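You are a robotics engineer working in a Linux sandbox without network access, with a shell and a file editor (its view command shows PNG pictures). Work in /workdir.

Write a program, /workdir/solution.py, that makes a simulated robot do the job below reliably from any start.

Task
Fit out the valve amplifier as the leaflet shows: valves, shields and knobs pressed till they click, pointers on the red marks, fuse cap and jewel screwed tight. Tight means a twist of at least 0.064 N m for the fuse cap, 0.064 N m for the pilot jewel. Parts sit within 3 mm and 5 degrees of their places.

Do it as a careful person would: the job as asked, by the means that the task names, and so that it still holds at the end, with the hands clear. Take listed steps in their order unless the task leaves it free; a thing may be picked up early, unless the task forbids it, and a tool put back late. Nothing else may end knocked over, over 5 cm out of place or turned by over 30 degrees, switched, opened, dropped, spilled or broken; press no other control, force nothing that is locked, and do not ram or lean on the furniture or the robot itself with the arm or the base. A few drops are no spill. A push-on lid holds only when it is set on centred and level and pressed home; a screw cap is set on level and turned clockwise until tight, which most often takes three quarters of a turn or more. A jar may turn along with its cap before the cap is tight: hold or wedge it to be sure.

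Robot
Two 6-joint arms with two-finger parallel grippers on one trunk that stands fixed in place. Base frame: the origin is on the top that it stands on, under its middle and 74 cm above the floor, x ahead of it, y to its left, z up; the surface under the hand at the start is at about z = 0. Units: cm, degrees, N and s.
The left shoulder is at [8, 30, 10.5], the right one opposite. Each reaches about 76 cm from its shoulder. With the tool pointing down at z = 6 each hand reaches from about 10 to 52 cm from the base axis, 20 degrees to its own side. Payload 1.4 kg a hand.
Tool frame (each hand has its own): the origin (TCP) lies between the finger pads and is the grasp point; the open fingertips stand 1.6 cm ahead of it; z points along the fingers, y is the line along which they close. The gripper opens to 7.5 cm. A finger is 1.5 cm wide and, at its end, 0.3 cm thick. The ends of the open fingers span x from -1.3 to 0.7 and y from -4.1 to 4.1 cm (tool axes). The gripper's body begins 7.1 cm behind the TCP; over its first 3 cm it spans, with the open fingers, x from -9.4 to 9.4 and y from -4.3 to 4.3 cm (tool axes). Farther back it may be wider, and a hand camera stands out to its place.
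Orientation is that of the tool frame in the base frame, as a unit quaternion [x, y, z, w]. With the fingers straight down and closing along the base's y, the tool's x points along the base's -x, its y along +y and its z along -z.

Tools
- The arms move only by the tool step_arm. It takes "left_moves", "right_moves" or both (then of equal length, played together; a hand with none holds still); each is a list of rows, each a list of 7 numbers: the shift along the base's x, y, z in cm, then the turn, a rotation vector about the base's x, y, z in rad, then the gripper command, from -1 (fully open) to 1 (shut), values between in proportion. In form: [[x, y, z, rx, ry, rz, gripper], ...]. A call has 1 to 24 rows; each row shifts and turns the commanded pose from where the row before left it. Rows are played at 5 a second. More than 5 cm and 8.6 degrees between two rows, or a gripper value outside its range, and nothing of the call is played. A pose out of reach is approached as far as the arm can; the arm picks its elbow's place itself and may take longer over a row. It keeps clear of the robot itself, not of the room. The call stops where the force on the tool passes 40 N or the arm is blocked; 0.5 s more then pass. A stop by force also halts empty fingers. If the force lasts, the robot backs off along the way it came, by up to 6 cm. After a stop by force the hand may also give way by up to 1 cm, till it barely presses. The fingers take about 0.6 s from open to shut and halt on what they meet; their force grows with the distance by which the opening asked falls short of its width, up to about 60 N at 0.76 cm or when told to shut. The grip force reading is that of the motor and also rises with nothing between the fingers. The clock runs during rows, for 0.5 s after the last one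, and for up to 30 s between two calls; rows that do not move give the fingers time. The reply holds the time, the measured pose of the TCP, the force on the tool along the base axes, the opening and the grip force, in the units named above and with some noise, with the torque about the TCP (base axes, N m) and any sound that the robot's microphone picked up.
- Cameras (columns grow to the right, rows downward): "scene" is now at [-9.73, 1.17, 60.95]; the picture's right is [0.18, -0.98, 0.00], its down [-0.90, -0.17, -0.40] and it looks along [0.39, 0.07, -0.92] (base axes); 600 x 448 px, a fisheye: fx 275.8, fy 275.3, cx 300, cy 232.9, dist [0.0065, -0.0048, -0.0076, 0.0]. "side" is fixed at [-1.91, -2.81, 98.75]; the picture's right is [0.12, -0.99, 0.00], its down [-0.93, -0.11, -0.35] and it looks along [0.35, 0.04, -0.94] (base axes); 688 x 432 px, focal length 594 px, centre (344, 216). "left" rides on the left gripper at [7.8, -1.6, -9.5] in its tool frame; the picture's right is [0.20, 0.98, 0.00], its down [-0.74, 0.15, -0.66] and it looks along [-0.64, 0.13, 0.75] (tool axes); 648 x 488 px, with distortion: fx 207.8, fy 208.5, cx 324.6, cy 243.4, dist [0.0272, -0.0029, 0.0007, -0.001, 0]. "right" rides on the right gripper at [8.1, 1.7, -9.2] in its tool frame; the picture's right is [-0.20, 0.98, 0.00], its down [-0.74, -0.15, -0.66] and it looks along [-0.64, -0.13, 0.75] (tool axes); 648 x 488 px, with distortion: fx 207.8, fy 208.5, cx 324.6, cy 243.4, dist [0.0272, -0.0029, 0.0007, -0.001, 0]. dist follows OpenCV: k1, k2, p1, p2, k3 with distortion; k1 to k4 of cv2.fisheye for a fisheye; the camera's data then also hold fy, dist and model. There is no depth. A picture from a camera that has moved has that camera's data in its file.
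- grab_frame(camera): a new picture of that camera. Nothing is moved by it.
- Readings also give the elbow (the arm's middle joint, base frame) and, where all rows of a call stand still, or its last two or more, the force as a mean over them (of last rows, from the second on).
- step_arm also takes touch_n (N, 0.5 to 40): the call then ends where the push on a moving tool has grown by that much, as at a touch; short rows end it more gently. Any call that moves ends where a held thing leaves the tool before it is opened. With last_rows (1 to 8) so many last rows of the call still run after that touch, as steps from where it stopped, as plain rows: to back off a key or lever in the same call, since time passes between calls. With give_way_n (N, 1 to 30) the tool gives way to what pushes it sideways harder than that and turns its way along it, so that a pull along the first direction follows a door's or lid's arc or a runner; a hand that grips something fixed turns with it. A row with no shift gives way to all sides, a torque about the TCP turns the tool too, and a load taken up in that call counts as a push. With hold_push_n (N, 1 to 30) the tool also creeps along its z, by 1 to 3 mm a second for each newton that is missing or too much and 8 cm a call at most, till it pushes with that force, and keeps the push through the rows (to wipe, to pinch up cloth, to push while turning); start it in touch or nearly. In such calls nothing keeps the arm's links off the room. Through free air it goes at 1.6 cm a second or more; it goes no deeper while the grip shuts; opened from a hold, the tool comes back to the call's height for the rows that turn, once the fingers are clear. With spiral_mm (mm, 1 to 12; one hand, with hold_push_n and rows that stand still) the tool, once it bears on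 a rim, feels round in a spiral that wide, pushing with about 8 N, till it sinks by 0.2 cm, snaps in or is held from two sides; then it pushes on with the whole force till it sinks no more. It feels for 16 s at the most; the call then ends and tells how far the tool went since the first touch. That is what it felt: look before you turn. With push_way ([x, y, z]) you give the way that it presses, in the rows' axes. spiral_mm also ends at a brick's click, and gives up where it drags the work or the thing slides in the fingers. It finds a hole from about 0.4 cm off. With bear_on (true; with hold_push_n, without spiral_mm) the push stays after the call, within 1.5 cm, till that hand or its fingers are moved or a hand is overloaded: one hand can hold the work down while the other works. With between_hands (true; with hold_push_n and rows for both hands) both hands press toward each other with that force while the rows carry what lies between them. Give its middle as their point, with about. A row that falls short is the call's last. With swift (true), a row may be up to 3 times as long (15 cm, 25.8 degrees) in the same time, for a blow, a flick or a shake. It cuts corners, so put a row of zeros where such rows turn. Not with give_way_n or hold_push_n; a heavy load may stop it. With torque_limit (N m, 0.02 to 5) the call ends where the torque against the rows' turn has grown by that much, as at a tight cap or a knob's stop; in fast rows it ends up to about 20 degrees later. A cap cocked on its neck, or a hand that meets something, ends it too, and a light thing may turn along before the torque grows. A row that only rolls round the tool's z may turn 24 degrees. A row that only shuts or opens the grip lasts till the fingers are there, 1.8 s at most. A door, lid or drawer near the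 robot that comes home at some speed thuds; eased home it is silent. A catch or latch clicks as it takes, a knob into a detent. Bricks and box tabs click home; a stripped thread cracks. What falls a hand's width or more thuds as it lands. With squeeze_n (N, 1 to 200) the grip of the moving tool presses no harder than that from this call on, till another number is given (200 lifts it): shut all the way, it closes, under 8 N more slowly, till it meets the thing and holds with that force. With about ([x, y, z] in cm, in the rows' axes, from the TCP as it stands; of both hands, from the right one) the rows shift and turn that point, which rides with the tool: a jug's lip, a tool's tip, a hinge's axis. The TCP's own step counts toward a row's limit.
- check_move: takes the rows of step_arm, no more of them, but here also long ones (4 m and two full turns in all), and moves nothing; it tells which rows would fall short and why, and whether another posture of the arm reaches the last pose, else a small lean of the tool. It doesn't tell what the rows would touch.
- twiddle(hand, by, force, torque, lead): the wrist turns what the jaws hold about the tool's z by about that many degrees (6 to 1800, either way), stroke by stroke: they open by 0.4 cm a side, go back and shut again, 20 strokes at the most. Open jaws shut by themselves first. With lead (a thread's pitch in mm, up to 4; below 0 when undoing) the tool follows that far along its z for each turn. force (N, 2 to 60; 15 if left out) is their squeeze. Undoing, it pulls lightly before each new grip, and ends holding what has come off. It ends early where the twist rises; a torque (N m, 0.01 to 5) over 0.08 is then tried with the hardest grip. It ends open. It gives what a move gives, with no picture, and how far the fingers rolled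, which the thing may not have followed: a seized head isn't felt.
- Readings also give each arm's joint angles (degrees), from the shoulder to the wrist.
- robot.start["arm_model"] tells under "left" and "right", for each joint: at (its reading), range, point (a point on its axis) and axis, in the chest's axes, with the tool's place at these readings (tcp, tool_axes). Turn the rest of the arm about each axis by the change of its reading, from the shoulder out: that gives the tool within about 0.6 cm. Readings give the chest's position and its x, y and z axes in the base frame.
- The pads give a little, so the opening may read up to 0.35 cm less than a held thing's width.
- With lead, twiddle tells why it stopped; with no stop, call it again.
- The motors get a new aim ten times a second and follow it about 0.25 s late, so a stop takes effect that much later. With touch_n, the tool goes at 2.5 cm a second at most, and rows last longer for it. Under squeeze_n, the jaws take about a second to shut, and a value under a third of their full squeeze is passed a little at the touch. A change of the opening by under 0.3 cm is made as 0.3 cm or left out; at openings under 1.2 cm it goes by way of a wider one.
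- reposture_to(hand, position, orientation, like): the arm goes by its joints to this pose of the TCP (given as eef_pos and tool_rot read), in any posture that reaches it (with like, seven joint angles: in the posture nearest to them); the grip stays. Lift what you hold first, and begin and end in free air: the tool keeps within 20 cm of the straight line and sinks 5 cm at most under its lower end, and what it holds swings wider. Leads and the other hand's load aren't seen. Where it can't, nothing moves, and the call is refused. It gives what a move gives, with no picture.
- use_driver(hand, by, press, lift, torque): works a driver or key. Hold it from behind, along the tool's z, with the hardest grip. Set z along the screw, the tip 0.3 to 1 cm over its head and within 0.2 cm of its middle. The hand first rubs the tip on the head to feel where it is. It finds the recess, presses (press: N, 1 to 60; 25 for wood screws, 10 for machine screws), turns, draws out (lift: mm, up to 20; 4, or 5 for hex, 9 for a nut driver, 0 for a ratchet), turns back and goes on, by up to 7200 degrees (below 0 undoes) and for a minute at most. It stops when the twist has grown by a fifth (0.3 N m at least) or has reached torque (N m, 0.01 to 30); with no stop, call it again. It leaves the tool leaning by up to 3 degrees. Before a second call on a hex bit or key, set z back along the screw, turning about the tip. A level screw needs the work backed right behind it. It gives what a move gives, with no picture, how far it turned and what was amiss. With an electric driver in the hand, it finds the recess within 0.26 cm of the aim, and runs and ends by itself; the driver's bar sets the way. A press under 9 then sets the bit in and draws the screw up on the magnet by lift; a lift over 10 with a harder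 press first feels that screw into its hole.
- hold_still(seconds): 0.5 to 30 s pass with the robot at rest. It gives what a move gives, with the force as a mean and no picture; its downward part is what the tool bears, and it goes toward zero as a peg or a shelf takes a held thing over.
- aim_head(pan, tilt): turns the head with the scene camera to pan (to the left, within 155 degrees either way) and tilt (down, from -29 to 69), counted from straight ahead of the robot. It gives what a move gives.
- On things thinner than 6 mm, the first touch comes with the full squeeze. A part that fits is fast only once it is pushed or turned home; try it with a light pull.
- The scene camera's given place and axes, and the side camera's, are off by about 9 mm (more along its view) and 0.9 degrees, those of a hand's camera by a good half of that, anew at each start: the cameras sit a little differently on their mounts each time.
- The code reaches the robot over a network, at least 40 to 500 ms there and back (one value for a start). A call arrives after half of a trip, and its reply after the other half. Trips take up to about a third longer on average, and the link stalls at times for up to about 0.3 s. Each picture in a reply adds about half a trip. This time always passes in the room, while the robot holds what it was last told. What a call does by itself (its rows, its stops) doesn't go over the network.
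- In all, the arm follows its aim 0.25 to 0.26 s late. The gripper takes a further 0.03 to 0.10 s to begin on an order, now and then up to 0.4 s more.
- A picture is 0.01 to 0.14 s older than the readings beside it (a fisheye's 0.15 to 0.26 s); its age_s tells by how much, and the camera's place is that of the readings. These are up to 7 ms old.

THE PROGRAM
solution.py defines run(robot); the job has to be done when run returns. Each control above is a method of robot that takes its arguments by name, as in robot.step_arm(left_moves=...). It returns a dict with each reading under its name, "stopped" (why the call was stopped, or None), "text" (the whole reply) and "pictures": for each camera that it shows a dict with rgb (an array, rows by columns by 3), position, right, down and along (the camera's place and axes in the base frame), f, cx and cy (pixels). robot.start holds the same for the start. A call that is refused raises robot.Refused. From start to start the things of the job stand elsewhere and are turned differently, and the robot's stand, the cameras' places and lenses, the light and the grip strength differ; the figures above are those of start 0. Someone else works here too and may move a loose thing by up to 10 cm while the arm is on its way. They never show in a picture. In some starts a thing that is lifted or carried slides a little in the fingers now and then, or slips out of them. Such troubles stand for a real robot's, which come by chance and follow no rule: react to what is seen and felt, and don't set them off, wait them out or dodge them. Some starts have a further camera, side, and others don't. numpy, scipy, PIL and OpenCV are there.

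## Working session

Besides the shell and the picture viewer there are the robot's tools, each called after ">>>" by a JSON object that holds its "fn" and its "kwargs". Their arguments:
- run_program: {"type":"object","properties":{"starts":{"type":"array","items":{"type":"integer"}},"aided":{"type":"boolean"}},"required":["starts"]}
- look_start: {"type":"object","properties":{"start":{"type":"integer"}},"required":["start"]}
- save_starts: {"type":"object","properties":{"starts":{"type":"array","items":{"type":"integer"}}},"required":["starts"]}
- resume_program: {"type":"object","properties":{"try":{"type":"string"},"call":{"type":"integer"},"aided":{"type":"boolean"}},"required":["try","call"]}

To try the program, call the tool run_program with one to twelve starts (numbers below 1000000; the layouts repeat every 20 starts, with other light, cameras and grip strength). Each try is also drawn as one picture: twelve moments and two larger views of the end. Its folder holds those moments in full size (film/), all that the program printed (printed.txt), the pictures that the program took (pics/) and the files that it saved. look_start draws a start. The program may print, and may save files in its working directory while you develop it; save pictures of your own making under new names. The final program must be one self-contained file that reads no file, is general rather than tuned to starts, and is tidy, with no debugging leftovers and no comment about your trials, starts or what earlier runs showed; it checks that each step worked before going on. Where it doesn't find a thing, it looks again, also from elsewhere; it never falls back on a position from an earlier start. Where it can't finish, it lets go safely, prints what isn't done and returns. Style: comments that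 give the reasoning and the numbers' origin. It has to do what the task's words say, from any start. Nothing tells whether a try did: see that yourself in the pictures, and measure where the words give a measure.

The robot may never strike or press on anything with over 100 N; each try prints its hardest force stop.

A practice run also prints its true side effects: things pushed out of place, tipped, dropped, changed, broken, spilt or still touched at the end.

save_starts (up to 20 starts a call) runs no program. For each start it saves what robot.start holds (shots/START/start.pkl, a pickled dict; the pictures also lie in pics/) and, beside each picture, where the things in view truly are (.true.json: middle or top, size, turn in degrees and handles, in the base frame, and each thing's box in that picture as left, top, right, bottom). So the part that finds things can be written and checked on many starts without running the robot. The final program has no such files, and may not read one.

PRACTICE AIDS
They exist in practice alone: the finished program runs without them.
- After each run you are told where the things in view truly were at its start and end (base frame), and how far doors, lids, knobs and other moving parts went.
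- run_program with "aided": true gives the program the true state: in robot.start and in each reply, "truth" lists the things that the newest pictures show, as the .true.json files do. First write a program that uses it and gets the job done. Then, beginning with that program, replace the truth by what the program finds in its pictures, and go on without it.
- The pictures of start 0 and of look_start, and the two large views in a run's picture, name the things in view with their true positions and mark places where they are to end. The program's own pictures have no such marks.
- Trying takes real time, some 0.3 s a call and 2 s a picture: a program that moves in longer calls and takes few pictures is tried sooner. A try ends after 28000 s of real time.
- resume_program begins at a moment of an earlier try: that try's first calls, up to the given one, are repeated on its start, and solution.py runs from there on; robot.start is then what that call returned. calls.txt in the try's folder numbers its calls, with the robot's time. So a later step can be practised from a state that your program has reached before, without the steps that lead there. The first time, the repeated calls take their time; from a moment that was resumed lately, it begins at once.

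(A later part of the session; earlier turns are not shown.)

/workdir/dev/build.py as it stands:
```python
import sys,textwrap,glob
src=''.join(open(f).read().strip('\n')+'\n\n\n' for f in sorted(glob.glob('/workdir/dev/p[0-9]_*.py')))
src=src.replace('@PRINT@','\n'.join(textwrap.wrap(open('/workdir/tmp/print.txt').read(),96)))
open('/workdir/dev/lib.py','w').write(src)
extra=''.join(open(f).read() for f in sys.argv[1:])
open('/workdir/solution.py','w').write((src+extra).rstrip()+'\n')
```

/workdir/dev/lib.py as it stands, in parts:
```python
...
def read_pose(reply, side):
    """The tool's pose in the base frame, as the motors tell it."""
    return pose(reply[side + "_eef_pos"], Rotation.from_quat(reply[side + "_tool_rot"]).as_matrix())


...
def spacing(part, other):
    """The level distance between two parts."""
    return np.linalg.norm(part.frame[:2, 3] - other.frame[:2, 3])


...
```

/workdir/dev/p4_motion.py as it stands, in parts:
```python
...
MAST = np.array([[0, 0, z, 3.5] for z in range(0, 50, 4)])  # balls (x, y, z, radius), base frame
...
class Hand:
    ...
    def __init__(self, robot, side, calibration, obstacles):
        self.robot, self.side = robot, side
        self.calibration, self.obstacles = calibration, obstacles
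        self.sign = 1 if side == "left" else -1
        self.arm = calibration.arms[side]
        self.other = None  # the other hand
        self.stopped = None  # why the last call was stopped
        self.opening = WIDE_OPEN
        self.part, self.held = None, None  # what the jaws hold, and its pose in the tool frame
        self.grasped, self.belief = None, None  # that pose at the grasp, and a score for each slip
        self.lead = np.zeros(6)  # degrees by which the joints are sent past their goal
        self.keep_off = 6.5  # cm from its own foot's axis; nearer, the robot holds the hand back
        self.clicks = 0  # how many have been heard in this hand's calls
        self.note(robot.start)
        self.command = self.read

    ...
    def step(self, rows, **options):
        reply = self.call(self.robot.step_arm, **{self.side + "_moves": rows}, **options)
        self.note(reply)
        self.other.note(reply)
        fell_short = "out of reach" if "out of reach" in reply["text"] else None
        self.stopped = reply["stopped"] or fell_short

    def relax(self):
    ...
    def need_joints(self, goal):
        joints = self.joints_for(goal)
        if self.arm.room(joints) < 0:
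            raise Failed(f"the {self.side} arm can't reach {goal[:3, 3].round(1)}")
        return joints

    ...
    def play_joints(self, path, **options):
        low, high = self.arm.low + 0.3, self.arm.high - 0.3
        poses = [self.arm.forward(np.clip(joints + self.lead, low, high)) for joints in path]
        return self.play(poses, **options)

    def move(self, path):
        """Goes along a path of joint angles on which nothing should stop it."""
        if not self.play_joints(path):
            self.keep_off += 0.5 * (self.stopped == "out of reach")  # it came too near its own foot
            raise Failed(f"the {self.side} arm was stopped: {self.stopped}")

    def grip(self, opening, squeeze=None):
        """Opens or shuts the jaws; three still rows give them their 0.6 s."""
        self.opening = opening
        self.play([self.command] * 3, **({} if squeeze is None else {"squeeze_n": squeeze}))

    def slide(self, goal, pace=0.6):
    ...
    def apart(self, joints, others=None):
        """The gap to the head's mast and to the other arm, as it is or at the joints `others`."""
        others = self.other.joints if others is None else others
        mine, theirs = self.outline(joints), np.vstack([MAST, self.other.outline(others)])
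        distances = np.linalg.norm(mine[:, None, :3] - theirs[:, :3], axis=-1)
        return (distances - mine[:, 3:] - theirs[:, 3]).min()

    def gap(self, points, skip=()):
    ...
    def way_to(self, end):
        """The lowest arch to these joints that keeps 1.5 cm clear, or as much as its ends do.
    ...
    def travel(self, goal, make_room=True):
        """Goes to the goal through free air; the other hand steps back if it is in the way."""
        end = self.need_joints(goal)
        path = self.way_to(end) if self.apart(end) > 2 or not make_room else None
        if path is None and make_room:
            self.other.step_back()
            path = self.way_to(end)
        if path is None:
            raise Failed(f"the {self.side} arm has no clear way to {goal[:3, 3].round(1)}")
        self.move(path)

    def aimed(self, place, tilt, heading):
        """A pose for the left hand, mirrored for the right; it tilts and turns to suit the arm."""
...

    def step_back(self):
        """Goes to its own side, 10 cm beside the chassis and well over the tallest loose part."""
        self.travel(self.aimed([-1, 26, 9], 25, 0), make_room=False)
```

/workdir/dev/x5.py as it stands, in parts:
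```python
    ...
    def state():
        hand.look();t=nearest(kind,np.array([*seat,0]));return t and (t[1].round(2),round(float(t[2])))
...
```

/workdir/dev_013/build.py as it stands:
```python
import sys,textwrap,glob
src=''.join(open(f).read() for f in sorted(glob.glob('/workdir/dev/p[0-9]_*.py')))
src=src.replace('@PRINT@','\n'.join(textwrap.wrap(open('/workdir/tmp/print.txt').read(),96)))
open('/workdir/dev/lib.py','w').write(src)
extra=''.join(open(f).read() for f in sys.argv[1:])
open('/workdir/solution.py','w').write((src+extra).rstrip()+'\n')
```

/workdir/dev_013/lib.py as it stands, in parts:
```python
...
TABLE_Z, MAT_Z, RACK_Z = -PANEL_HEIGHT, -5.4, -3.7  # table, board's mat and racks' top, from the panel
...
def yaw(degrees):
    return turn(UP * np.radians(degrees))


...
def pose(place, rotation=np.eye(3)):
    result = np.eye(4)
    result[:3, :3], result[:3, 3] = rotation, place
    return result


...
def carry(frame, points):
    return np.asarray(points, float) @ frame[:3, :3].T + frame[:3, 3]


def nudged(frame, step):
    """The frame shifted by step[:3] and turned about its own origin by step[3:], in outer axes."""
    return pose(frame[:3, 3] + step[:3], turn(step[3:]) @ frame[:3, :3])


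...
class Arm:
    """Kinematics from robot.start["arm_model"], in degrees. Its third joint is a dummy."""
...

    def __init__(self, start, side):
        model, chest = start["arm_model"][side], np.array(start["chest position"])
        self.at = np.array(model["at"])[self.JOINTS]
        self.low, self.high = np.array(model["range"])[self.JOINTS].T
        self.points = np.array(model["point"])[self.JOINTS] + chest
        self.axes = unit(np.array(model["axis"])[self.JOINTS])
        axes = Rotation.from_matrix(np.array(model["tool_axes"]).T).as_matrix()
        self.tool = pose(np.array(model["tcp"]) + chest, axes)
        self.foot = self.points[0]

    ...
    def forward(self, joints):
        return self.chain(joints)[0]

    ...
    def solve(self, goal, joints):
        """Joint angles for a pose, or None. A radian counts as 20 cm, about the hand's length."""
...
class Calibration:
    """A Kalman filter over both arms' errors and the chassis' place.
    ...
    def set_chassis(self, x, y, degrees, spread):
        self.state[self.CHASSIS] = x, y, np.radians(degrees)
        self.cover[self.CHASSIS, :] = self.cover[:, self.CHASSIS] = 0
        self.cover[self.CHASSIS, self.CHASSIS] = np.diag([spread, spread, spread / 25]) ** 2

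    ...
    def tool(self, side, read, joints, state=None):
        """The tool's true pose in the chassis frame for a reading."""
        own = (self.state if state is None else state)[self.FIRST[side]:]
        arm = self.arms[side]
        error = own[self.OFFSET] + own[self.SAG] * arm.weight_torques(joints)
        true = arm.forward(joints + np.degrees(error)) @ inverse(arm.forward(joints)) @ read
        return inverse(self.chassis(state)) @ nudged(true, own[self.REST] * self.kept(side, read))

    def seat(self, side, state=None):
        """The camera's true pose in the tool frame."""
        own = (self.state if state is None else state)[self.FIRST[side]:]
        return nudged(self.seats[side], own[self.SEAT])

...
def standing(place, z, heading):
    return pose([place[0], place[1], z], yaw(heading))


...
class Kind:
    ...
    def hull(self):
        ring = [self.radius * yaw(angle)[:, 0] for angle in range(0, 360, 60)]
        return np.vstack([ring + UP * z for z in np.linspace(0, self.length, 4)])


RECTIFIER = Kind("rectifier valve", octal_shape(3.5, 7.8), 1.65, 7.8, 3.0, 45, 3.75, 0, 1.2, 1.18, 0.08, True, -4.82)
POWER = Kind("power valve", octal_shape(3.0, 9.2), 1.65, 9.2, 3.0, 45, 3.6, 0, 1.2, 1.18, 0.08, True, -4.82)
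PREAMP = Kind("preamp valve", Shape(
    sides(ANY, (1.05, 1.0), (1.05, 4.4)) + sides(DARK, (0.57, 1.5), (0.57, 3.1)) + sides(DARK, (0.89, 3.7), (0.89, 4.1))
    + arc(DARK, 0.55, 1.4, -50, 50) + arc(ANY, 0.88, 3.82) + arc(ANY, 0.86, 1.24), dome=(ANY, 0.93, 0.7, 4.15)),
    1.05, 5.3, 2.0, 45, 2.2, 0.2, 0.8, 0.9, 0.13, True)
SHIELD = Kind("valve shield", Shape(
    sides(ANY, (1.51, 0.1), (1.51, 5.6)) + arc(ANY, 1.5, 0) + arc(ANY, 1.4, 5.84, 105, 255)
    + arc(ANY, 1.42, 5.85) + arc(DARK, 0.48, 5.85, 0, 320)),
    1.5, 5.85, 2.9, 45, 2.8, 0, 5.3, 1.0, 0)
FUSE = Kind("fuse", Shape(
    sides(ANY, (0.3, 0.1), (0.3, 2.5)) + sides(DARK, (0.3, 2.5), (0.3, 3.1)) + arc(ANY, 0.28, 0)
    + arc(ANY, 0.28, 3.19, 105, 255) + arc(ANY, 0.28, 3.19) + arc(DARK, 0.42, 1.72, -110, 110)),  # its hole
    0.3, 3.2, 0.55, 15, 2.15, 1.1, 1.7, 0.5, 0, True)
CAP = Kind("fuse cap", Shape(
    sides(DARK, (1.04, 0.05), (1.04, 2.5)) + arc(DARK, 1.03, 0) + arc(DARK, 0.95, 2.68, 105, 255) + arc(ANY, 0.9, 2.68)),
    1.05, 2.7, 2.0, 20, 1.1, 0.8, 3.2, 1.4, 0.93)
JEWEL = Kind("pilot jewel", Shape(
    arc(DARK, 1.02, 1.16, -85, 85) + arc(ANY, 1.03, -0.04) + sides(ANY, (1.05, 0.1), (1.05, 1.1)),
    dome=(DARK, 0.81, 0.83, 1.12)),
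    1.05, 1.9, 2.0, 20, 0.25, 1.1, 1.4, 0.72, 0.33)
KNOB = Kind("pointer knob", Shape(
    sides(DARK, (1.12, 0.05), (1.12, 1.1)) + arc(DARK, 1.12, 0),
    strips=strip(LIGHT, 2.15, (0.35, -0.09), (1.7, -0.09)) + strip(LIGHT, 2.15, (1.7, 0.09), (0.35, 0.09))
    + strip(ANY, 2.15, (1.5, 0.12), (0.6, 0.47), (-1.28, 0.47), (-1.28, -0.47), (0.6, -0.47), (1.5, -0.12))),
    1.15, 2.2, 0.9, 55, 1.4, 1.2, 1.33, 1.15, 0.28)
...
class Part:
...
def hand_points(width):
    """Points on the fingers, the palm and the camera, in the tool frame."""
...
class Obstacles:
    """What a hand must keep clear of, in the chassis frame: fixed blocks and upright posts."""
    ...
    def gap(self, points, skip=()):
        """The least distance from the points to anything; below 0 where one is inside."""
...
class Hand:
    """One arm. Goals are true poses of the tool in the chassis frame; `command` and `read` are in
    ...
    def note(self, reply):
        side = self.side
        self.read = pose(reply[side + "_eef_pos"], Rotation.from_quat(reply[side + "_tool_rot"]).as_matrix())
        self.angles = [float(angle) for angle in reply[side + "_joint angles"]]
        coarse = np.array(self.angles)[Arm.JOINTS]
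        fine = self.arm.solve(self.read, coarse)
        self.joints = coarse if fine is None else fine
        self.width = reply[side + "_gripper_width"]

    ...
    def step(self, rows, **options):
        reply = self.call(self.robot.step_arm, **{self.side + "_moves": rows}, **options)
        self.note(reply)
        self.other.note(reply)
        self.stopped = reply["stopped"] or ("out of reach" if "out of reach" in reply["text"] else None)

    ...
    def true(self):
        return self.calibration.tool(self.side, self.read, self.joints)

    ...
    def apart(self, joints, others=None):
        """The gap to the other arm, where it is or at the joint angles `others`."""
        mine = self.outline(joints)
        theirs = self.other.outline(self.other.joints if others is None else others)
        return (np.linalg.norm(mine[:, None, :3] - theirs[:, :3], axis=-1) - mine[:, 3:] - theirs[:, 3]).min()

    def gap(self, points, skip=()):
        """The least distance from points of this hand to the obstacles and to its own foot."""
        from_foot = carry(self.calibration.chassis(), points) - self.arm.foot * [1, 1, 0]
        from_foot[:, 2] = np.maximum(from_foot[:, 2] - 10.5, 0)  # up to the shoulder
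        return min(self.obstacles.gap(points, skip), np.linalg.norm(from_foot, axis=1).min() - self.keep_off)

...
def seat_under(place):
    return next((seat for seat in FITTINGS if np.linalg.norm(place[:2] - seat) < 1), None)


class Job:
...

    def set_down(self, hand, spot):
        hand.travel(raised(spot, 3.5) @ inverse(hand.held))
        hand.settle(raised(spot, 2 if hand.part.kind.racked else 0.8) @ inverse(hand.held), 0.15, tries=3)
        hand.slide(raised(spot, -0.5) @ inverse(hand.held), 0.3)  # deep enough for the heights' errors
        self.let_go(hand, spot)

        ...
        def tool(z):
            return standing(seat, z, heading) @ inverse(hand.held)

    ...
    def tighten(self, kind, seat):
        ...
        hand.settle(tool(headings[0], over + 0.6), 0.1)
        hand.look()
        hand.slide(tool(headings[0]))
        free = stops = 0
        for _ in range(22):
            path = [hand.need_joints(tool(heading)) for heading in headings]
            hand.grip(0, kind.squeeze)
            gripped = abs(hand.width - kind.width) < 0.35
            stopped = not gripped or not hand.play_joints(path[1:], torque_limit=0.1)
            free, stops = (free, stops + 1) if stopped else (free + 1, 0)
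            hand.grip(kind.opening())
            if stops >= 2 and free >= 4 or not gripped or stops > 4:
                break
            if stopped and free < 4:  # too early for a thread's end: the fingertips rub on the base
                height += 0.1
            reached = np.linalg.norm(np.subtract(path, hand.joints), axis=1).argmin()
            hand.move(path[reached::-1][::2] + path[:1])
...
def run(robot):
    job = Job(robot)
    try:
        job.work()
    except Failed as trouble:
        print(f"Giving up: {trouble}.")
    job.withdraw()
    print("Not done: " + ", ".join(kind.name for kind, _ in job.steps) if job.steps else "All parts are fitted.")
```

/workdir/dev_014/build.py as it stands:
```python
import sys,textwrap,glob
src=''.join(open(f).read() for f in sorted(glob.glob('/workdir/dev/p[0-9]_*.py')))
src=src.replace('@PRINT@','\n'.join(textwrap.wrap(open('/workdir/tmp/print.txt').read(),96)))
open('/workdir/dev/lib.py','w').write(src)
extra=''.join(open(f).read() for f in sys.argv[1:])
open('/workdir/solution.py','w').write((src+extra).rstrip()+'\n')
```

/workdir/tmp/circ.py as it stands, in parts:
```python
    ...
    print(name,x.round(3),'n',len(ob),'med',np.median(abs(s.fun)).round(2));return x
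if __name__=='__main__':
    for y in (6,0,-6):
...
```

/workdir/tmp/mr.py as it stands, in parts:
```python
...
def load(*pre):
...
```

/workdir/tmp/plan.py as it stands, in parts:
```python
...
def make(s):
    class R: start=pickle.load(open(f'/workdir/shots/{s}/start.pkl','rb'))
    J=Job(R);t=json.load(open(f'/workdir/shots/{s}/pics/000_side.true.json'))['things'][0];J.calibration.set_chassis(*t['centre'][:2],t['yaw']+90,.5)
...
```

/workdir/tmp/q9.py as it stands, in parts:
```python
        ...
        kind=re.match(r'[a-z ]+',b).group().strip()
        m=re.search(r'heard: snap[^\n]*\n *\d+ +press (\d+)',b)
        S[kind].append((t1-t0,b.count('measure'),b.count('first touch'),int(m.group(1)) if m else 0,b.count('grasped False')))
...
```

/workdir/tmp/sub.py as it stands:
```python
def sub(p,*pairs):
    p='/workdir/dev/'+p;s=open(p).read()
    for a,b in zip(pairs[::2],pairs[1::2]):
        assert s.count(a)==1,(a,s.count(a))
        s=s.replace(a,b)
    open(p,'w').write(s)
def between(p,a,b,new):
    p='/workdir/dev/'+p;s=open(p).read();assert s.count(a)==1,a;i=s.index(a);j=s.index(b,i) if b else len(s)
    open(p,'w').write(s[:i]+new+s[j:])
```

```bash
cd /workdir/tmp; cat > dry.py <<'EOF'
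# kinematic dry run of the whole Job with ideal vision: finds planning failures. usage: dry.py first last [-v] [-m]
import sys,pickle,json,time,types,traceback;sys.path.insert(0,'/workdir/dev')
import lib
from lib import *
np.set_printoptions(precision=1,suppress=True,linewidth=200)
V='-v' in sys.argv;MOVE='-m' in sys.argv;WIDE='-w' in sys.argv
NOM=[(RECTIFIER,2,24.5,-4.82,0),(POWER,8.5,24.5,-4.82,0),(POWER,8.5,31,-4.82,0)]+[(PREAMP,9,-23.5-5*k,-5.4,0) for k in range(3)]+[(SHIELD,1.5,-21.5-6.2*k,-5.4,0) for k in range(3)]+[(FUSE,2,31,-5.4,0),(CAP,-5.7,30,-5.4,0),(JEWEL,-5.7,23.5,-5.4,0)]+[(KNOB,-5.6,y,-5.4,a) for y,a in((-21.2,35),(-27.5,-50),(-33.6,15))]
START={s:pickle.load(open(f'/workdir/shots/{s}/start.pkl','rb')) for s in (0,5,7,9)}
PLACES=[(33.3,2.1,-1),(32.6,1.5,1),(32.5,2,0),(27.5,-2.6,-1),(28.2,1.7,-2),(27.5,-3,0),(32.5,7,0),(32.5,-3,0),(32.8,5.4,1)]
class W: pass
class Fake:
    class Refused(Exception): pass
    def __init__(s,start):
        s.start=start;s.arm={k:Arm(start,k) for k in('left','right')};s.cmd={k:read_pose(start,k) for k in s.arm}
        s.q={k:s.arm[k].solve(s.cmd[k],np.array(start[k+'_joint angles'])[Arm.JOINTS]) for k in s.arm};s.w={k:7.5 for k in s.arm};s.turned=0
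    def reply(s,text='',stopped=None):
        r=dict(text=text,stopped=stopped)
        for k,a in s.arm.items():
            T=a.forward(s.q[k]);r[k+'_eef_pos']=T[:3,3];r[k+'_tool_rot']=Rotation.from_matrix(T[:3,:3]).as_quat();r[k+'_joint angles']=np.insert(s.q[k],2,0);r[k+'_gripper_width']=s.w[k]
        return r
    def step_arm(s,left_moves=None,right_moves=None,**o):
        k='left' if left_moves else 'right';h=W.job.hands[k=='right'];W.calls+=1
        for row in left_moves or right_moves:
            T=nudged(s.cmd[k],np.array(row[:6]));q=s.arm[k].solve(T,s.q[k])
            if q is None or (q<s.arm[k].low-.1).any() or (q>s.arm[k].high+.1).any(): W.note('LIMIT',k,q);return s.reply('out of reach')
            a=h.apart(q,s.q[h.other.side])
            if a<W.apart[0]: W.apart=(a,W.step)
            if a<-3 and a<h.apart(s.q[k],s.q[h.other.side]): return s.reply('out of reach (the arm would meet the other arm')
            if W.step!='prep' and not np.allclose(row[:6],0):
                g=h.gap(carry(h.calibration.tool(k,T,q),hand_points(round(max(s.w[k],.5),1))),[x for x in W.job.obstacles.posts if x is W.target or x==W.seat or (x is not W.target and isinstance(x,tuple) and W.target and np.linalg.norm(W.target.frame[:2,3]-x)<1) or (isinstance(x,Part) and seat_under(x.frame[:3,3]))])
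                if g<W.gap[0]: W.gap=(g,W.step,k)
            if 'torque_limit' in o:
                if s.turned>=720: return s.reply('','torque')
                s.turned-=np.degrees(row[5])
            s.cmd[k],s.q[k]=T,q;s.w[k]=max((1-row[6])*3.75,W.width if row[6]>.99 else 0)
        return s.reply('heard: snap' if W.force>20 else '')
    def reposture_to(s,hand,**k): s.cmd[hand]=s.arm[hand].forward(s.q[hand]);return s.reply()
def wrapm(cls,name):
    def deco(f):
        old=getattr(cls,name);setattr(cls,name,lambda self,*a,**k:f(old,self,*a,**k))
    return deco
def true_at(part,reach):
    return next((t for t in W.true if t.kind is part.kind.becomes and spacing(t,part)<reach+.1),None)
Hand.look=lambda h:types.SimpleNamespace(marks=30)
Calibration.learn_fingertips=lambda *a:None
Job.find_chassis=lambda j:j.calibration.set_chassis(*W.place,.3)
Job.measure=lambda j,h,seat:(h.true()@h.held)[:3,3]
Job.has_left=lambda j,v,p:true_at(p,.7) is None
def sight(j,views,part,reach,*a):
    t=true_at(part,reach);return (part.frame if t is None or not t.kind.twists else t.frame),(.8 if t else 0)
Job.sight=sight
lib.find_parts=lambda views,kind,grid,hide:[Part(kind,t.frame.copy(),.8) for t in W.true if t.kind is kind and abs(t.frame[2,3]-grid[0,0,2])<.1 and grid[...,1].min()<t.frame[1,3]<grid[...,1].max() and grid[...,0].min()<t.frame[0,3]<grid[...,0].max()]
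lib.print=lambda *a:W.note(*a)
@wrapm(Hand,'press')
def _(old,h,goal,forces):
    W.force=forces[-1]
    try: return old(h,goal,forces)
    finally: W.force=0
@wrapm(Job,'grasp')
def _(old,j,part,hand,kind,tilt,twist,heading,wary):
    W.width=kind.width;W.target=part
    if W.moves and not kind.racked and part.frame[2,3]<-5 and W.rng.random()<.25:
        W.moves-=1;t=true_at(part,1);o=Obstacles();o.posts={k:v for k,v in j.obstacles.posts.items() if k is not part}
        while t:
            q=t.frame[:3,3]+yaw(W.rng.uniform(0,360))[:,0]*W.rng.uniform(3.5,9.5);pts=q+t.kind.hull()*[1.3,1.3,1];pts[:,2]=np.maximum(pts[:,2],MAT_Z+1.2)
            if o.gap(pts)>.5 and -11<q[0]<14 and abs(q[1])<39: t.frame=pose(q,t.frame[:3,:3]);W.note('moved',t.kind.name,q[:2],quiet=True);break
    r=old(j,part,hand,kind,tilt,twist,heading,wary)
    if r: W.true.remove(true_at(part,1))
    W.note('grasp',hand.side,kind.name,tilt,round(heading),r,quiet=True);return r
@wrapm(Job,'let_go')
def _(old,j,hand,frame):
    W.true.append(Part(hand.part.kind.becomes,frame));old(j,hand,frame)
@wrapm(Job,'set_down')
def _(old,j,hand,spot): W.note('set_down',spot[:3,3],quiet=True);W.parks+=1;old(j,hand,spot)
@wrapm(Job,'fit')
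def _(old,j,kind,seat):
    W.step=kind.name+str(seat[1]);W.seat=seat;W.note('==',W.step,quiet=True);old(j,kind,seat);W.true.pop()
@wrapm(Job,'tighten')
def _(old,j,kind,seat): j.robot.robot_turned=0;j.robot.turned=0;W.step='tighten '+kind.name;W.width=2;old(j,kind,seat)
@wrapm(Job,'__init__')
def _(old,j,robot):
    old(j,robot);W.job=j;c=j.calibration;n=48;sp=np.sqrt(np.diag(c.cover))[:n];c.state[:n]=W.rng.normal(size=n)*sp*.8
    for f in c.FIRST.values(): c.state[f+18:f+24]=0
def trial(seed):
    W.rng=rng=np.random.default_rng(seed);W.notes=[]
    def note(*a,quiet=False):
        t=' '.join(map(str,a))
        if V: sys.stdout.write('   '+t+'\n')
        if not quiet or t.startswith('moved'): W.notes.append(t if quiet else '[%s] %s'%(W.step,t))
    W.note=note;W.place=np.array(PLACES[seed%len(PLACES)])+rng.normal(size=3)*.3
    if WIDE: W.place=np.array([rng.uniform(27,34),rng.uniform(-4,7.5),rng.uniform(-3,3)])
    W.true=[Part(k,standing(np.array([x,y])+rng.normal(size=2)*.1,z,a)) for k,x,y,z,a in NOM]
    W.calls=W.force=W.width=W.parks=0;W.apart=(9,'');W.gap=(9,'','');W.step='prep';W.target=W.seat=None;W.moves=2*MOVE;t=time.time()
    try: run(Fake(START[(0,5,7,9)[seed%4]]))
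    except Exception: W.notes.append(traceback.format_exc())
    ok=W.notes[-1].endswith('All parts are fitted.')
    sys.stdout.write('%s %d %s calls %d parks %d apart %.1f %s gap %.1f %s %s %.0fs %s\n'%('ok  ' if ok else 'FAIL',seed,W.place,W.calls,W.parks,*W.apart,*W.gap,time.time()-t,' | '.join(W.notes[:-1] if ok else W.notes)));sys.stdout.flush()
if __name__=='__main__':
    for seed in range(int(sys.argv[1]),int(sys.argv[2])): trial(seed)
EOF
cd ..; python3 dev/build.py; cd tmp; export OMP_NUM_THREADS=1 OPENBLAS_NUM_THREADS=1; (python3 dry.py 0 5 > d1.txt 2>&1 & python3 dry.py 5 9 > d2.txt 2>&1; wait); cat d1.txt d2.txt | cut -c1-900
```

```text
FAIL 0 [33.3  2.1 -0.8] calls 117 parks 0 apart 2.9 rectifier valve5.8 gap -32.1 preamp valve5.8 right 16s [power valve-5.8] Trying again: the left arm has no clear way to [ 8.6 30.9  8.3]. | [preamp valve5.8] Trying again: the left arm has no clear way to [-1. 26.  9.]. | [preamp valve5.8] Trying again: the left arm has no clear way to [-1. 26.  9.]. | [preamp valve0.0] Trying again: the right arm has no clear way to [  8.9 -28.7   3.7]. | [preamp valve0.0] Trying again: the right arm has no clear way to [  8.9 -28.7   3.7]. | [preamp valve0.0] Trying again: the right arm has no clear way to [  8.9 -28.7   3.7]. | [preamp valve0.0] Giving up: the right arm has no clear way to [  8.9 -28.7   3.7]. | [preamp valve0.0] Not done: preamp valve, preamp valve, valve shield, valve shield, valve shield, fuse, fuse cap, pilot jewel, pointer knob, pointer knob, pointer knob.
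FAIL 1 [32.7  1.7  1.1] calls 117 parks 0 apart 3.3 rectifier valve5.8 gap -31.6 preamp valve5.8 right 17s [power valve-5.8] Trying again: the left arm has no clear way to [ 8.6 31.   8.3]. | [preamp valve5.8] Trying again: the left arm has no clear way to [-1. 26.  9.]. | [preamp valve5.8] Trying again: the left arm has no clear way to [-1. 26.  9.]. | [preamp valve0.0] Trying again: the right arm has no clear way to [  8.9 -28.6   3.7]. | [preamp valve0.0] Trying again: the right arm has no clear way to [  8.9 -28.6   3.7]. | [preamp valve0.0] Trying again: the right arm has no clear way to [  8.9 -28.6   3.7]. | [preamp valve0.0] Giving up: the right arm has no clear way to [  8.9 -28.6   3.7]. | [preamp valve0.0] Not done: preamp valve, preamp valve, valve shield, valve shield, valve shield, fuse, fuse cap, pilot jewel, pointer knob, pointer knob, pointer knob.
FAIL 2 [32.6  1.8 -0.1] calls 117 parks 0 apart 2.8 power valve-5.8 gap -32.2 preamp valve5.8 right 14s [power valve-5.8] Trying again: the left arm has no clear way to [ 8.6 31.   8.3]. | [preamp valve5.8] Trying again: the left arm has no clear way to [-1. 26.  9.]. | [preamp valve5.8] Trying again: the left arm has no clear way to [-1. 26.  9.]. | [preamp valve0.0] Trying again: the right arm has no clear way to [  8.8 -28.5   3.7]. | [preamp valve0.0] Trying again: the right arm has no clear way to [  8.8 -28.5   3.7]. | [preamp valve0.0] Trying again: the right arm has no clear way to [  8.8 -28.5   3.7]. | [preamp valve0.0] Giving up: the right arm has no clear way to [  8.8 -28.5   3.7]. | [preamp valve0.0] Not done: preamp valve, preamp valve, valve shield, valve shield, valve shield, fuse, fuse cap, pilot jewel, pointer knob, pointer knob, pointer knob.
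FAIL 3 [28.1 -3.4 -0.9] calls 117 parks 0 apart 0.5 rectifier valve5.8 gap -26.0 power valve-5.8 left 15s [power valve-5.8] Trying again: the left arm has no clear way to [ 8.5 30.9  8.3]. | [preamp valve5.8] Trying again: the left arm has no clear way to [-1. 26.  9.]. | [preamp valve5.8] Trying again: the left arm has no clear way to [-1. 26.  9.]. | [preamp valve0.0] Trying again: the right arm has no clear way to [  8.8 -28.5   3.7]. | [preamp valve0.0] Trying again: the right arm has no clear way to [  8.8 -28.5   3.7]. | [preamp valve0.0] Trying again: the right arm has no clear way to [  8.8 -28.5   3.7]. | [preamp valve0.0] Giving up: the right arm has no clear way to [  8.8 -28.5   3.7]. | [preamp valve0.0] Not done: preamp valve, preamp valve, valve shield, valve shield, valve shield, fuse, fuse cap, pilot jewel, pointer knob, pointer knob, pointer knob.
FAIL 4 [28.   1.6 -1.5] calls 102 parks 1 apart 3.0 rectifier valve5.8 gap -22.7 power valve-5.8 left 11s [power valve0.0] Trying again: the left arm has no clear way to [ 8.5 24.4  8.3]. | [power valve-5.8] Trying again: the left arm has no clear way to [ 8.5 30.8  8.3]. | [power valve-5.8] Trying again: the left arm has no clear way to [ 8.5 30.8  8.3]. | [preamp valve5.8] Trying again: the left arm has no clear way to [-1. 26.  9.]. | [preamp valve5.8] Trying again: the left arm has no clear way to [-1. 26.  9.]. | [preamp valve5.8] Trying again: the left arm has no clear way to [-1. 26.  9.]. | [preamp valve5.8] Giving up: the left arm has no clear way to [-1. 26.  9.]. | [preamp valve5.8] Not done: preamp valve, preamp valve, preamp valve, valve shield, valve shield, valve shield, fuse, fuse cap, pilot jewel, pointer knob, pointer knob, pointer knob.
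FAIL 5 [27.3 -3.4 -0.1] calls 117 parks 0 apart 2.1 rectifier valve5.8 gap -26.1 preamp valve5.8 right 16s [power valve0.0] Trying again: the left arm has no clear way to [ 8.5 24.4  8.3]. | [power valve-5.8] Trying again: the left arm has no clear way to [ 8.4 31.1  8.3]. | [preamp valve5.8] Trying again: the left arm has no clear way to [-1. 26.  9.]. | [preamp valve5.8] Trying again: the left arm has no clear way to [-1. 26.  9.]. | [preamp valve0.0] Trying again: the right arm has no clear way to [  8.7 -28.6   3.7]. | [preamp valve0.0] Trying again: the right arm has no clear way to [  8.7 -28.6   3.7]. | [preamp valve0.0] Trying again: the right arm has no clear way to [  8.7 -28.6   3.7]. | [preamp valve0.0] Giving up: the right arm has no clear way to [  8.7 -28.6   3.7]. | [preamp valve0.0] Not done: preamp valve, preamp valve, valve shield, valve shield, valve shield, fuse, fus
FAIL 6 [32.8  7.5 -0.8] calls 113 parks 0 apart 2.5 rectifier valve5.8 gap -37.4 preamp valve5.8 right 15s [power valve0.0] Trying again: the left arm has no clear way to [ 8.6 24.6  8.3]. | [preamp valve0.0] Trying again: the right arm has no clear way to [  8.8 -28.6   3.7]. | [preamp valve0.0] Trying again: the right arm has no clear way to [  8.8 -28.6   3.7]. | [preamp valve0.0] Trying again: the right arm has no clear way to [  8.8 -28.6   3.7]. | [preamp valve0.0] Giving up: the right arm has no clear way to [  8.8 -28.6   3.7]. | [preamp valve0.0] Not done: preamp valve, preamp valve, valve shield, valve shield, valve shield, fuse, fuse cap, pilot jewel, pointer knob, pointer knob, pointer knob.
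FAIL 7 [32.5 -2.9 -0.1] calls 120 parks 0 apart 2.3 rectifier valve5.8 gap -29.5 power valve-5.8 left 17s [power valve0.0] Trying again: the left arm has no clear way to [ 8.4 24.5  8.3]. | [power valve-5.8] Trying again: the left arm has no clear way to [ 8.6 31.   8.3]. | [power valve-5.8] Trying again: the left arm has no clear way to [ 8.6 31.   8.3]. | [preamp valve5.8] Trying again: the left arm has no clear way to [-1. 26.  9.]. | [preamp valve5.8] Trying again: the left arm has no clear way to [-1. 26.  9.]. | [preamp valve5.8] Trying again: the left arm has no clear way to [-1. 26.  9.]. | [preamp valve0.0] Trying again: the right arm has no clear way to [  8.9 -28.5   3.7]. | [preamp valve0.0] Trying again: the right arm has no clear way to [  8.9 -28.5   3.7]. | [preamp valve0.0] Trying again: the right arm has no clear way to [  8.9 -28.5   3.7]. | [preamp valve0.0] Giving up
FAIL 8 [32.3  5.   0.6] calls 118 parks 0 apart 4.1 rectifier valve5.8 gap -36.0 preamp valve5.8 right 16s [power valve0.0] Trying again: the left arm has no clear way to [ 8.5 24.4  8.3]. | [power valve0.0] Trying again: the left arm has no clear way to [ 8.5 24.4  8.3]. | [power valve-5.8] Trying again: the left arm has no clear way to [ 8.6 31.1  8.3]. | [power valve-5.8] Trying again: the left arm has no clear way to [ 8.6 31.1  8.3]. | [preamp valve5.8] Trying again: the left arm has no clear way to [-1. 26.  9.]. | [preamp valve0.0] Trying again: the right arm has no clear way to [  8.9 -28.4   3.7]. | [preamp valve0.0] Trying again: the right arm has no clear way to [  8.9 -28.4   3.7]. | [preamp valve0.0] Trying again: the right arm has no clear way to [  8.9 -28.4   3.7]. | [preamp valve0.0] Giving up: the right arm has no clear way to [  8.9 -28.4   3.7]. | [preamp valve0.0] No
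```

```bash
cd /workdir/tmp; python3 - <<'EOF'
from sub import sub
sub('dry.py',"""    W.force=forces[-1]
    try: return old(h,goal,forces)
    finally: W.force=0""","""    h.need_joints(goal);h.clicks=1;h.stopped=None;return True""")
EOF
export OMP_NUM_THREADS=1 OPENBLAS_NUM_THREADS=1; (python3 dry.py 0 5 > d1.txt 2>&1 & python3 dry.py 5 9 > d2.txt 2>&1; wait); cat d1.txt d2.txt | cut -c1-600
```

```text
FAIL 0 [33.3  2.1 -0.8] calls 117 parks 0 apart 2.9 rectifier valve5.8 gap -32.1 preamp valve5.8 right 14s [power valve-5.8] Trying again: the left arm has no clear way to [ 8.6 30.9  8.3]. | [preamp valve5.8] Trying again: the left arm has no clear way to [-1. 26.  9.]. | [preamp valve5.8] Trying again: the left arm has no clear way to [-1. 26.  9.]. | [preamp valve0.0] Trying again: the right arm has no clear way to [  8.9 -28.7   3.7]. | [preamp valve0.0] Trying again: the right arm has no clear way to [  8.9 -28.7   3.7]. | [preamp valve0.0] Trying again: the right arm has no clear way to 
FAIL 1 [32.7  1.7  1.1] calls 117 parks 0 apart 3.3 rectifier valve5.8 gap -31.6 preamp valve5.8 right 14s [power valve-5.8] Trying again: the left arm has no clear way to [ 8.6 31.   8.3]. | [preamp valve5.8] Trying again: the left arm has no clear way to [-1. 26.  9.]. | [preamp valve5.8] Trying again: the left arm has no clear way to [-1. 26.  9.]. | [preamp valve0.0] Trying again: the right arm has no clear way to [  8.9 -28.6   3.7]. | [preamp valve0.0] Trying again: the right arm has no clear way to [  8.9 -28.6   3.7]. | [preamp valve0.0] Trying again: the right arm has no clear way to 
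FAIL 2 [32.6  1.8 -0.1] calls 117 parks 0 apart 2.8 power valve-5.8 gap -32.2 preamp valve5.8 right 14s [power valve-5.8] Trying again: the left arm has no clear way to [ 8.6 31.   8.3]. | [preamp valve5.8] Trying again: the left arm has no clear way to [-1. 26.  9.]. | [preamp valve5.8] Trying again: the left arm has no clear way to [-1. 26.  9.]. | [preamp valve0.0] Trying again: the right arm has no clear way to [  8.8 -28.5   3.7]. | [preamp valve0.0] Trying again: the right arm has no clear way to [  8.8 -28.5   3.7]. | [preamp valve0.0] Trying again: the right arm has no clear way to [  
FAIL 3 [28.1 -3.4 -0.9] calls 117 parks 0 apart 0.5 rectifier valve5.8 gap -26.0 power valve-5.8 left 14s [power valve-5.8] Trying again: the left arm has no clear way to [ 8.5 30.9  8.3]. | [preamp valve5.8] Trying again: the left arm has no clear way to [-1. 26.  9.]. | [preamp valve5.8] Trying again: the left arm has no clear way to [-1. 26.  9.]. | [preamp valve0.0] Trying again: the right arm has no clear way to [  8.8 -28.5   3.7]. | [preamp valve0.0] Trying again: the right arm has no clear way to [  8.8 -28.5   3.7]. | [preamp valve0.0] Trying again: the right arm has no clear way to [
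FAIL 4 [28.   1.6 -1.5] calls 102 parks 1 apart 3.0 rectifier valve5.8 gap -22.7 power valve-5.8 left 11s [power valve0.0] Trying again: the left arm has no clear way to [ 8.5 24.4  8.3]. | [power valve-5.8] Trying again: the left arm has no clear way to [ 8.5 30.8  8.3]. | [power valve-5.8] Trying again: the left arm has no clear way to [ 8.5 30.8  8.3]. | [preamp valve5.8] Trying again: the left arm has no clear way to [-1. 26.  9.]. | [preamp valve5.8] Trying again: the left arm has no clear way to [-1. 26.  9.]. | [preamp valve5.8] Trying again: the left arm has no clear way to [-1. 26.  9
FAIL 5 [27.3 -3.4 -0.1] calls 117 parks 0 apart 2.1 rectifier valve5.8 gap -26.1 preamp valve5.8 right 15s [power valve0.0] Trying again: the left arm has no clear way to [ 8.5 24.4  8.3]. | [power valve-5.8] Trying again: the left arm has no clear way to [ 8.4 31.1  8.3]. | [preamp valve5.8] Trying again: the left arm has no clear way to [-1. 26.  9.]. | [preamp valve5.8] Trying again: the left arm has no clear way to [-1. 26.  9.]. | [preamp valve0.0] Trying again: the right arm has no clear way to [  8.7 -28.6   3.7]. | [preamp valve0.0] Trying again: the right arm has no clear way to [  8.
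FAIL 6 [32.8  7.5 -0.8] calls 113 parks 0 apart 2.5 rectifier valve5.8 gap -37.4 preamp valve5.8 right 13s [power valve0.0] Trying again: the left arm has no clear way to [ 8.6 24.6  8.3]. | [preamp valve0.0] Trying again: the right arm has no clear way to [  8.8 -28.6   3.7]. | [preamp valve0.0] Trying again: the right arm has no clear way to [  8.8 -28.6   3.7]. | [preamp valve0.0] Trying again: the right arm has no clear way to [  8.8 -28.6   3.7]. | [preamp valve0.0] Giving up: the right arm has no clear way to [  8.8 -28.6   3.7]. | [preamp valve0.0] Not done: preamp valve, preamp valve, 
FAIL 7 [32.5 -2.9 -0.1] calls 120 parks 0 apart 2.3 rectifier valve5.8 gap -29.5 power valve-5.8 left 16s [power valve0.0] Trying again: the left arm has no clear way to [ 8.4 24.5  8.3]. | [power valve-5.8] Trying again: the left arm has no clear way to [ 8.6 31.   8.3]. | [power valve-5.8] Trying again: the left arm has no clear way to [ 8.6 31.   8.3]. | [preamp valve5.8] Trying again: the left arm has no clear way to [-1. 26.  9.]. | [preamp valve5.8] Trying again: the left arm has no clear way to [-1. 26.  9.]. | [preamp valve5.8] Trying again: the left arm has no clear way to [-1. 26.  9
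FAIL 8 [32.3  5.   0.6] calls 118 parks 0 apart 4.1 rectifier valve5.8 gap -36.0 preamp valve5.8 right 15s [power valve0.0] Trying again: the left arm has no clear way to [ 8.5 24.4  8.3]. | [power valve0.0] Trying again: the left arm has no clear way to [ 8.5 24.4  8.3]. | [power valve-5.8] Trying again: the left arm has no clear way to [ 8.6 31.1  8.3]. | [power valve-5.8] Trying again: the left arm has no clear way to [ 8.6 31.1  8.3]. | [preamp valve5.8] Trying again: the left arm has no clear way to [-1. 26.  9.]. | [preamp valve0.0] Trying again: the right arm has no clear way to [  8.9 Traceback (most recent call last):
  File "<stdin>", line 2, in <module>
  File "/workdir/tmp/sub.py", line 2, in sub
    p='/workdir/dev/'+p;s=open(p).read()
                          ~~~~^^^
FileNotFoundError: [Errno 2] No such file or directory: '/workdir/dev/dry.py'
```

```bash
cd /workdir/tmp; python3 - <<'EOF'
from sub import sub
sub('../tmp/dry.py',"""    W.force=forces[-1]
    try: return old(h,goal,forces)
    finally: W.force=0""","""    h.need_joints(goal);h.clicks=1;h.stopped=None;return True""")
EOF
export OMP_NUM_THREADS=1 OPENBLAS_NUM_THREADS=1; (python3 dry.py 0 5 > d1.txt 2>&1 & python3 dry.py 5 9 > d2.txt 2>&1; wait); cat d1.txt d2.txt | cut -c1-400
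```

```text
ok   0 [33.3  2.1 -0.8] calls 345 parks 0 apart -1.7 pilot jewel-12.2 gap 0.2 pilot jewel-12.2 left 25s 
ok   1 [32.7  1.7  1.1] calls 344 parks 0 apart -0.8 pilot jewel-12.2 gap 0.2 pilot jewel-12.2 left 27s 
ok   2 [32.6  1.8 -0.1] calls 345 parks 0 apart -1.3 pilot jewel-12.2 gap 0.2 pilot jewel-12.2 left 28s 
ok   3 [28.1 -3.4 -0.9] calls 356 parks 1 apart -0.9 pilot jewel-12.2 gap 0.2 pilot jewel-12.2 left 32s 
FAIL 4 [28.   1.6 -1.5] calls 250 parks 1 apart -3.1 pilot jewel-12.2 gap -0.5 pilot jewel-12.2 left 20s [pilot jewel-12.2] Trying again: the left arm was stopped: out of reach. | [pilot jewel-12.2] Trying again: the left arm was stopped: out of reach. | [pilot jewel-12.2] Trying again: the left arm was stopped: out of reach. | [pilot jewel-12.2] Giving up: the left arm was stopped: out of reach. 
ok   5 [27.3 -3.4 -0.1] calls 359 parks 1 apart 0.3 pilot jewel-12.2 gap 0.2 pilot jewel-12.2 left 31s 
FAIL 6 [32.8  7.5 -0.8] calls 251 parks 1 apart -3.5 pilot jewel-12.2 gap -0.2 pilot jewel-12.2 left 23s [pilot jewel-12.2] Trying again: the left arm was stopped: out of reach. | [pilot jewel-12.2] Trying again: the left arm was stopped: out of reach. | [pilot jewel-12.2] Trying again: the left arm was stopped: out of reach. | [pilot jewel-12.2] Giving up: the left arm was stopped: out of reach. 
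ok   7 [32.5 -2.9 -0.1] calls 347 parks 0 apart 0.7 pilot jewel-12.2 gap 0.2 pilot jewel-12.2 left 29s 
ok   8 [32.3  5.   0.6] calls 345 parks 0 apart -1.8 pilot jewel-12.2 gap 0.2 pilot jewel-12.2 left 26s 
```

```bash
cd /workdir/tmp; python3 - <<'EOF'
from sub import sub
sub('p4_motion.py',
'''        self.keep_off = 6.5  # cm from its own foot's axis; nearer, the robot holds the hand back
''','''        self.keep_off = 6.5  # cm from its own foot's axis; nearer, the robot holds the hand back
        self.berth = 0.0  # cm that it keeps from the other arm beyond the outline
''',
'''        fell_short = "out of reach" if "out of reach" in reply["text"] else None
        self.stopped = reply["stopped"] or fell_short
''','''        fell_short = re.search("out of reach.*", reply["text"])
        self.stopped = reply["stopped"] or (fell_short and fell_short[0])
''',
'''        """Goes along a path of joint angles on which nothing should stop it."""
        if not self.play_joints(path):
            self.keep_off += 0.5 * (self.stopped == "out of reach")  # it came too near its own foot
''','''        """Goes along a path of joint angles on which nothing should stop it.

        Where the robot holds it back from the other arm or its own foot, later plans keep wider.
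        """
        if not self.play_joints(path):
            if "other arm" in self.stopped:
                self.berth += 2
            elif "out of reach" in self.stopped:
                self.keep_off += 0.5
''',
'''        return (distances - mine[:, 3:] - theirs[:, 3]).min()
''','''        berths = np.where(np.arange(len(theirs)) < len(MAST), 0, self.berth + self.other.berth)
        return (distances - mine[:, 3:] - theirs[:, 3] - berths).min()
''',
'''            self.other.step_back()
            path = self.way_to(end)
''','''            self.other.step_back(end)
            path = self.way_to(end)
''',
'''    def step_back(self):
        """Goes to its own side, 10 cm beside the chassis and well over the tallest loose part."""
        self.travel(self.aimed([-1, 26, 9], 25, 0), make_room=False)
''','''    def step_back(self, others=None):
        """Goes to its own side, 10 cm beside the chassis and well over the tallest loose part.

        It goes farther out till it is 4 cm from the other arm, as that is or at the joints `others`.
        """
        for aside in range(26, 47, 4):
            goal = self.aimed([-1, aside, 9], 25, 0)
            if self.apart(self.need_joints(goal), others) > 4:
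                break
        self.travel(goal, make_room=False)
''')
EOF
cd ..; python3 dev/build.py; cd tmp; export OMP_NUM_THREADS=1 OPENBLAS_NUM_THREADS=1; (python3 dry.py 0 18 > d1.txt 2>&1 & python3 dry.py 100 116 -m > d2.txt 2>&1; wait); cat d1.txt d2.txt | cut -c1-500
```

```text
ok   0 [33.3  2.1 -0.8] calls 345 parks 0 apart 2.1 preamp valve5.8 gap 0.2 pilot jewel-12.2 left 31s 
ok   1 [32.7  1.7  1.1] calls 344 parks 0 apart 1.7 preamp valve5.8 gap 0.2 pilot jewel-12.2 left 29s 
ok   2 [32.6  1.8 -0.1] calls 345 parks 0 apart 2.0 preamp valve5.8 gap 0.2 pilot jewel-12.2 left 28s 
ok   3 [28.1 -3.4 -0.9] calls 356 parks 1 apart 2.3 pointer knob0.0 gap 0.2 pilot jewel-12.2 left 35s 
ok   4 [28.   1.6 -1.5] calls 365 parks 2 apart 2.0 preamp valve5.8 gap 0.2 pilot jewel-12.2 left 37s 
ok   5 [27.3 -3.4 -0.1] calls 359 parks 1 apart 1.5 preamp valve5.8 gap 0.2 pilot jewel-12.2 left 34s 
ok   6 [32.8  7.5 -0.8] calls 347 parks 0 apart 2.1 pointer knob0.0 gap 0.2 pilot jewel-12.2 left 26s 
ok   7 [32.5 -2.9 -0.1] calls 347 parks 0 apart 1.8 fuse cap12.2 gap 0.2 pilot jewel-12.2 left 27s 
ok   8 [32.3  5.   0.6] calls 345 parks 0 apart 2.7 pilot jewel-12.2 gap 0.2 pilot jewel-12.2 left 27s 
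ok   9 [33.1  2.2 -1.5] calls 344 parks 0 apart 1.7 power valve-5.8 gap 0.2 pilot jewel-12.2 left 27s 
ok   10 [32.3  1.3  0.8] calls 345 parks 0 apart 1.8 preamp valve5.8 gap 0.2 pilot jewel-12.2 left 26s 
ok   11 [32.5  2.4  0.4] calls 344 parks 0 apart 2.4 rectifier valve5.8 gap 0.2 pilot jewel-12.2 left 27s 
ok   12 [27.5 -2.3 -0.8] calls 366 parks 2 apart 1.6 fuse cap12.2 gap 0.2 pilot jewel-12.2 left 35s 
ok   13 [28.7  0.8 -1.7] calls 366 parks 2 apart 1.9 rectifier valve5.8 gap 0.2 pilot jewel-12.2 left 36s 
ok   14 [27.7 -3.3 -0.5] calls 358 parks 1 apart 1.5 rectifier valve5.8 gap 0.2 pilot jewel-12.2 left 30s 
ok   15 [32.1  6.7  0.1] calls 347 parks 0 apart 1.7 fuse cap12.2 gap 0.2 pilot jewel-12.2 left 24s 
ok   16 [32.3 -2.8  0.3] calls 345 parks 0 apart 3.4 power valve0.0 gap 0.2 pilot jewel-12.2 left 37s 
ok   17 [33.1  5.5  0.8] calls 345 parks 0 apart 1.0 power valve0.0 gap 0.2 pilot jewel-12.2 left 27s 
ok   100 [32.3  1.6  1.2] calls 351 parks 0 apart 1.8 fuse cap12.2 gap -3.8 fuse cap12.2 left 34s moved fuse cap [-9.2 21.5]
ok   101 [32.3  1.4  0.2] calls 381 parks 0 apart 1.2 power valve0.0 gap -1.0 valve shield-5.8 right 35s moved valve shield [  6.6 -38.8] | moved valve shield [  1.1 -33.6] | [valve shield-5.8] Trying again: no valve shield is in sight.
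ok   102 [27.7 -2.  -0.7] calls 386 parks 3 apart 2.0 pointer knob0.0 gap -4.3 pointer knob0.0 right 42s moved valve shield [ -0.1 -25.8] | moved pointer knob [ -3.7 -23.2]
ok   103 [28.5  1.3 -1.8] calls 379 parks 2 apart 1.5 preamp valve5.8 gap -3.9 fuse cap12.2 left 40s moved valve shield [  0.6 -19.7] | moved fuse cap [-8.6 33.5]
ok   104 [27.7 -2.8 -0.2] calls 390 parks 3 apart 1.7 pointer knob0.0 gap -4.3 pointer knob0.0 right 44s moved pointer knob [ -9.7 -27.4] | moved pointer knob [ -3.2 -25.8]
ok   105 [32.5  7.4  0.6] calls 356 parks 0 apart 1.6 power valve0.0 gap -1.0 valve shield5.8 right 28s moved valve shield [ -1.9 -24.9] | moved valve shield [ -1.6 -25.8]
ok   106 [32.8 -2.9  0.1] calls 358 parks 0 apart 1.6 power valve0.0 gap -1.0 valve shield0.0 right 29s moved valve shield [ -1.6 -24.3] | moved valve shield [ -1.1 -19.3]
ok   107 [32.9  4.8  1. ] calls 357 parks 0 apart 1.0 power valve-5.8 gap -3.8 fuse cap12.2 left 29s moved fuse cap [-4.7 36.6] | moved fuse cap [-10.   29.8]
ok   108 [34.2  2.1 -0.4] calls 352 parks 0 apart 2.5 preamp valve5.8 gap -4.3 pointer knob0.0 right 26s moved pointer knob [-10.1 -32.6]
ok   109 [32.8  1.8  1. ] calls 357 parks 0 apart 1.7 pointer knob5.8 gap -4.3 pointer knob0.0 right 29s moved valve shield [ -1.9 -25.8] | moved pointer knob [  2.8 -29.3]
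ok   110 [32.6  2.   0.4] calls 363 parks 0 apart 1.7 power valve-5.8 gap -1.0 valve shield-5.8 right 29s moved valve shield [  1.6 -23.8] | moved valve shield [ -3.7 -39. ]
ok   111 [27.4 -2.9 -1. ] calls 370 parks 1 apart 1.5 pointer knob0.0 gap -3.7 fuse cap12.2 left 33s moved valve shield [ -1.  -24.3] | moved fuse cap [-9.1 30.4]
ok   112 [27.8  2.  -2.2] calls 379 parks 2 apart 1.7 pointer knob0.0 gap -3.9 fuse cap12.2 left 35s moved fuse cap [-10.6  32. ] | moved fuse cap [-3.  32.3]
ok   113 [28.  -2.8 -0. ] calls 372 parks 1 apart 1.2 power valve0.0 gap -3.7 fuse cap12.2 left 31s moved fuse cap [-5.  34.9] | moved fuse cap [-3.4 26.6]
ok   114 [32.2  7.1 -0.3] calls 357 parks 0 apart 1.6 power valve0.0 gap -1.0 valve shield-5.8 right 29s moved valve shield [  3.  -22.4] | moved valve shield [ -1.4 -37.6]
ok   115 [32.8 -3.6 -0.2] calls 357 parks 0 apart 2.5 pointer knob5.8 gap -1.0 valve shield0.0 right 31s moved valve shield [ -0.1 -22.4] | moved valve shield [ -1.  -28.4]
```

```bash
cd /workdir/tmp; export OMP_NUM_THREADS=1 OPENBLAS_NUM_THREADS=1; (python3 dry.py 200 260 -w -m > d1.txt 2>&1 & python3 dry.py 300 360 -m > d2.txt 2>&1; wait); grep -c ^ok d1.txt d2.txt
```

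```text
Still running in the background as job /tmp/bash_jobs.1000/72f6038ea514 (pid 1593).
```

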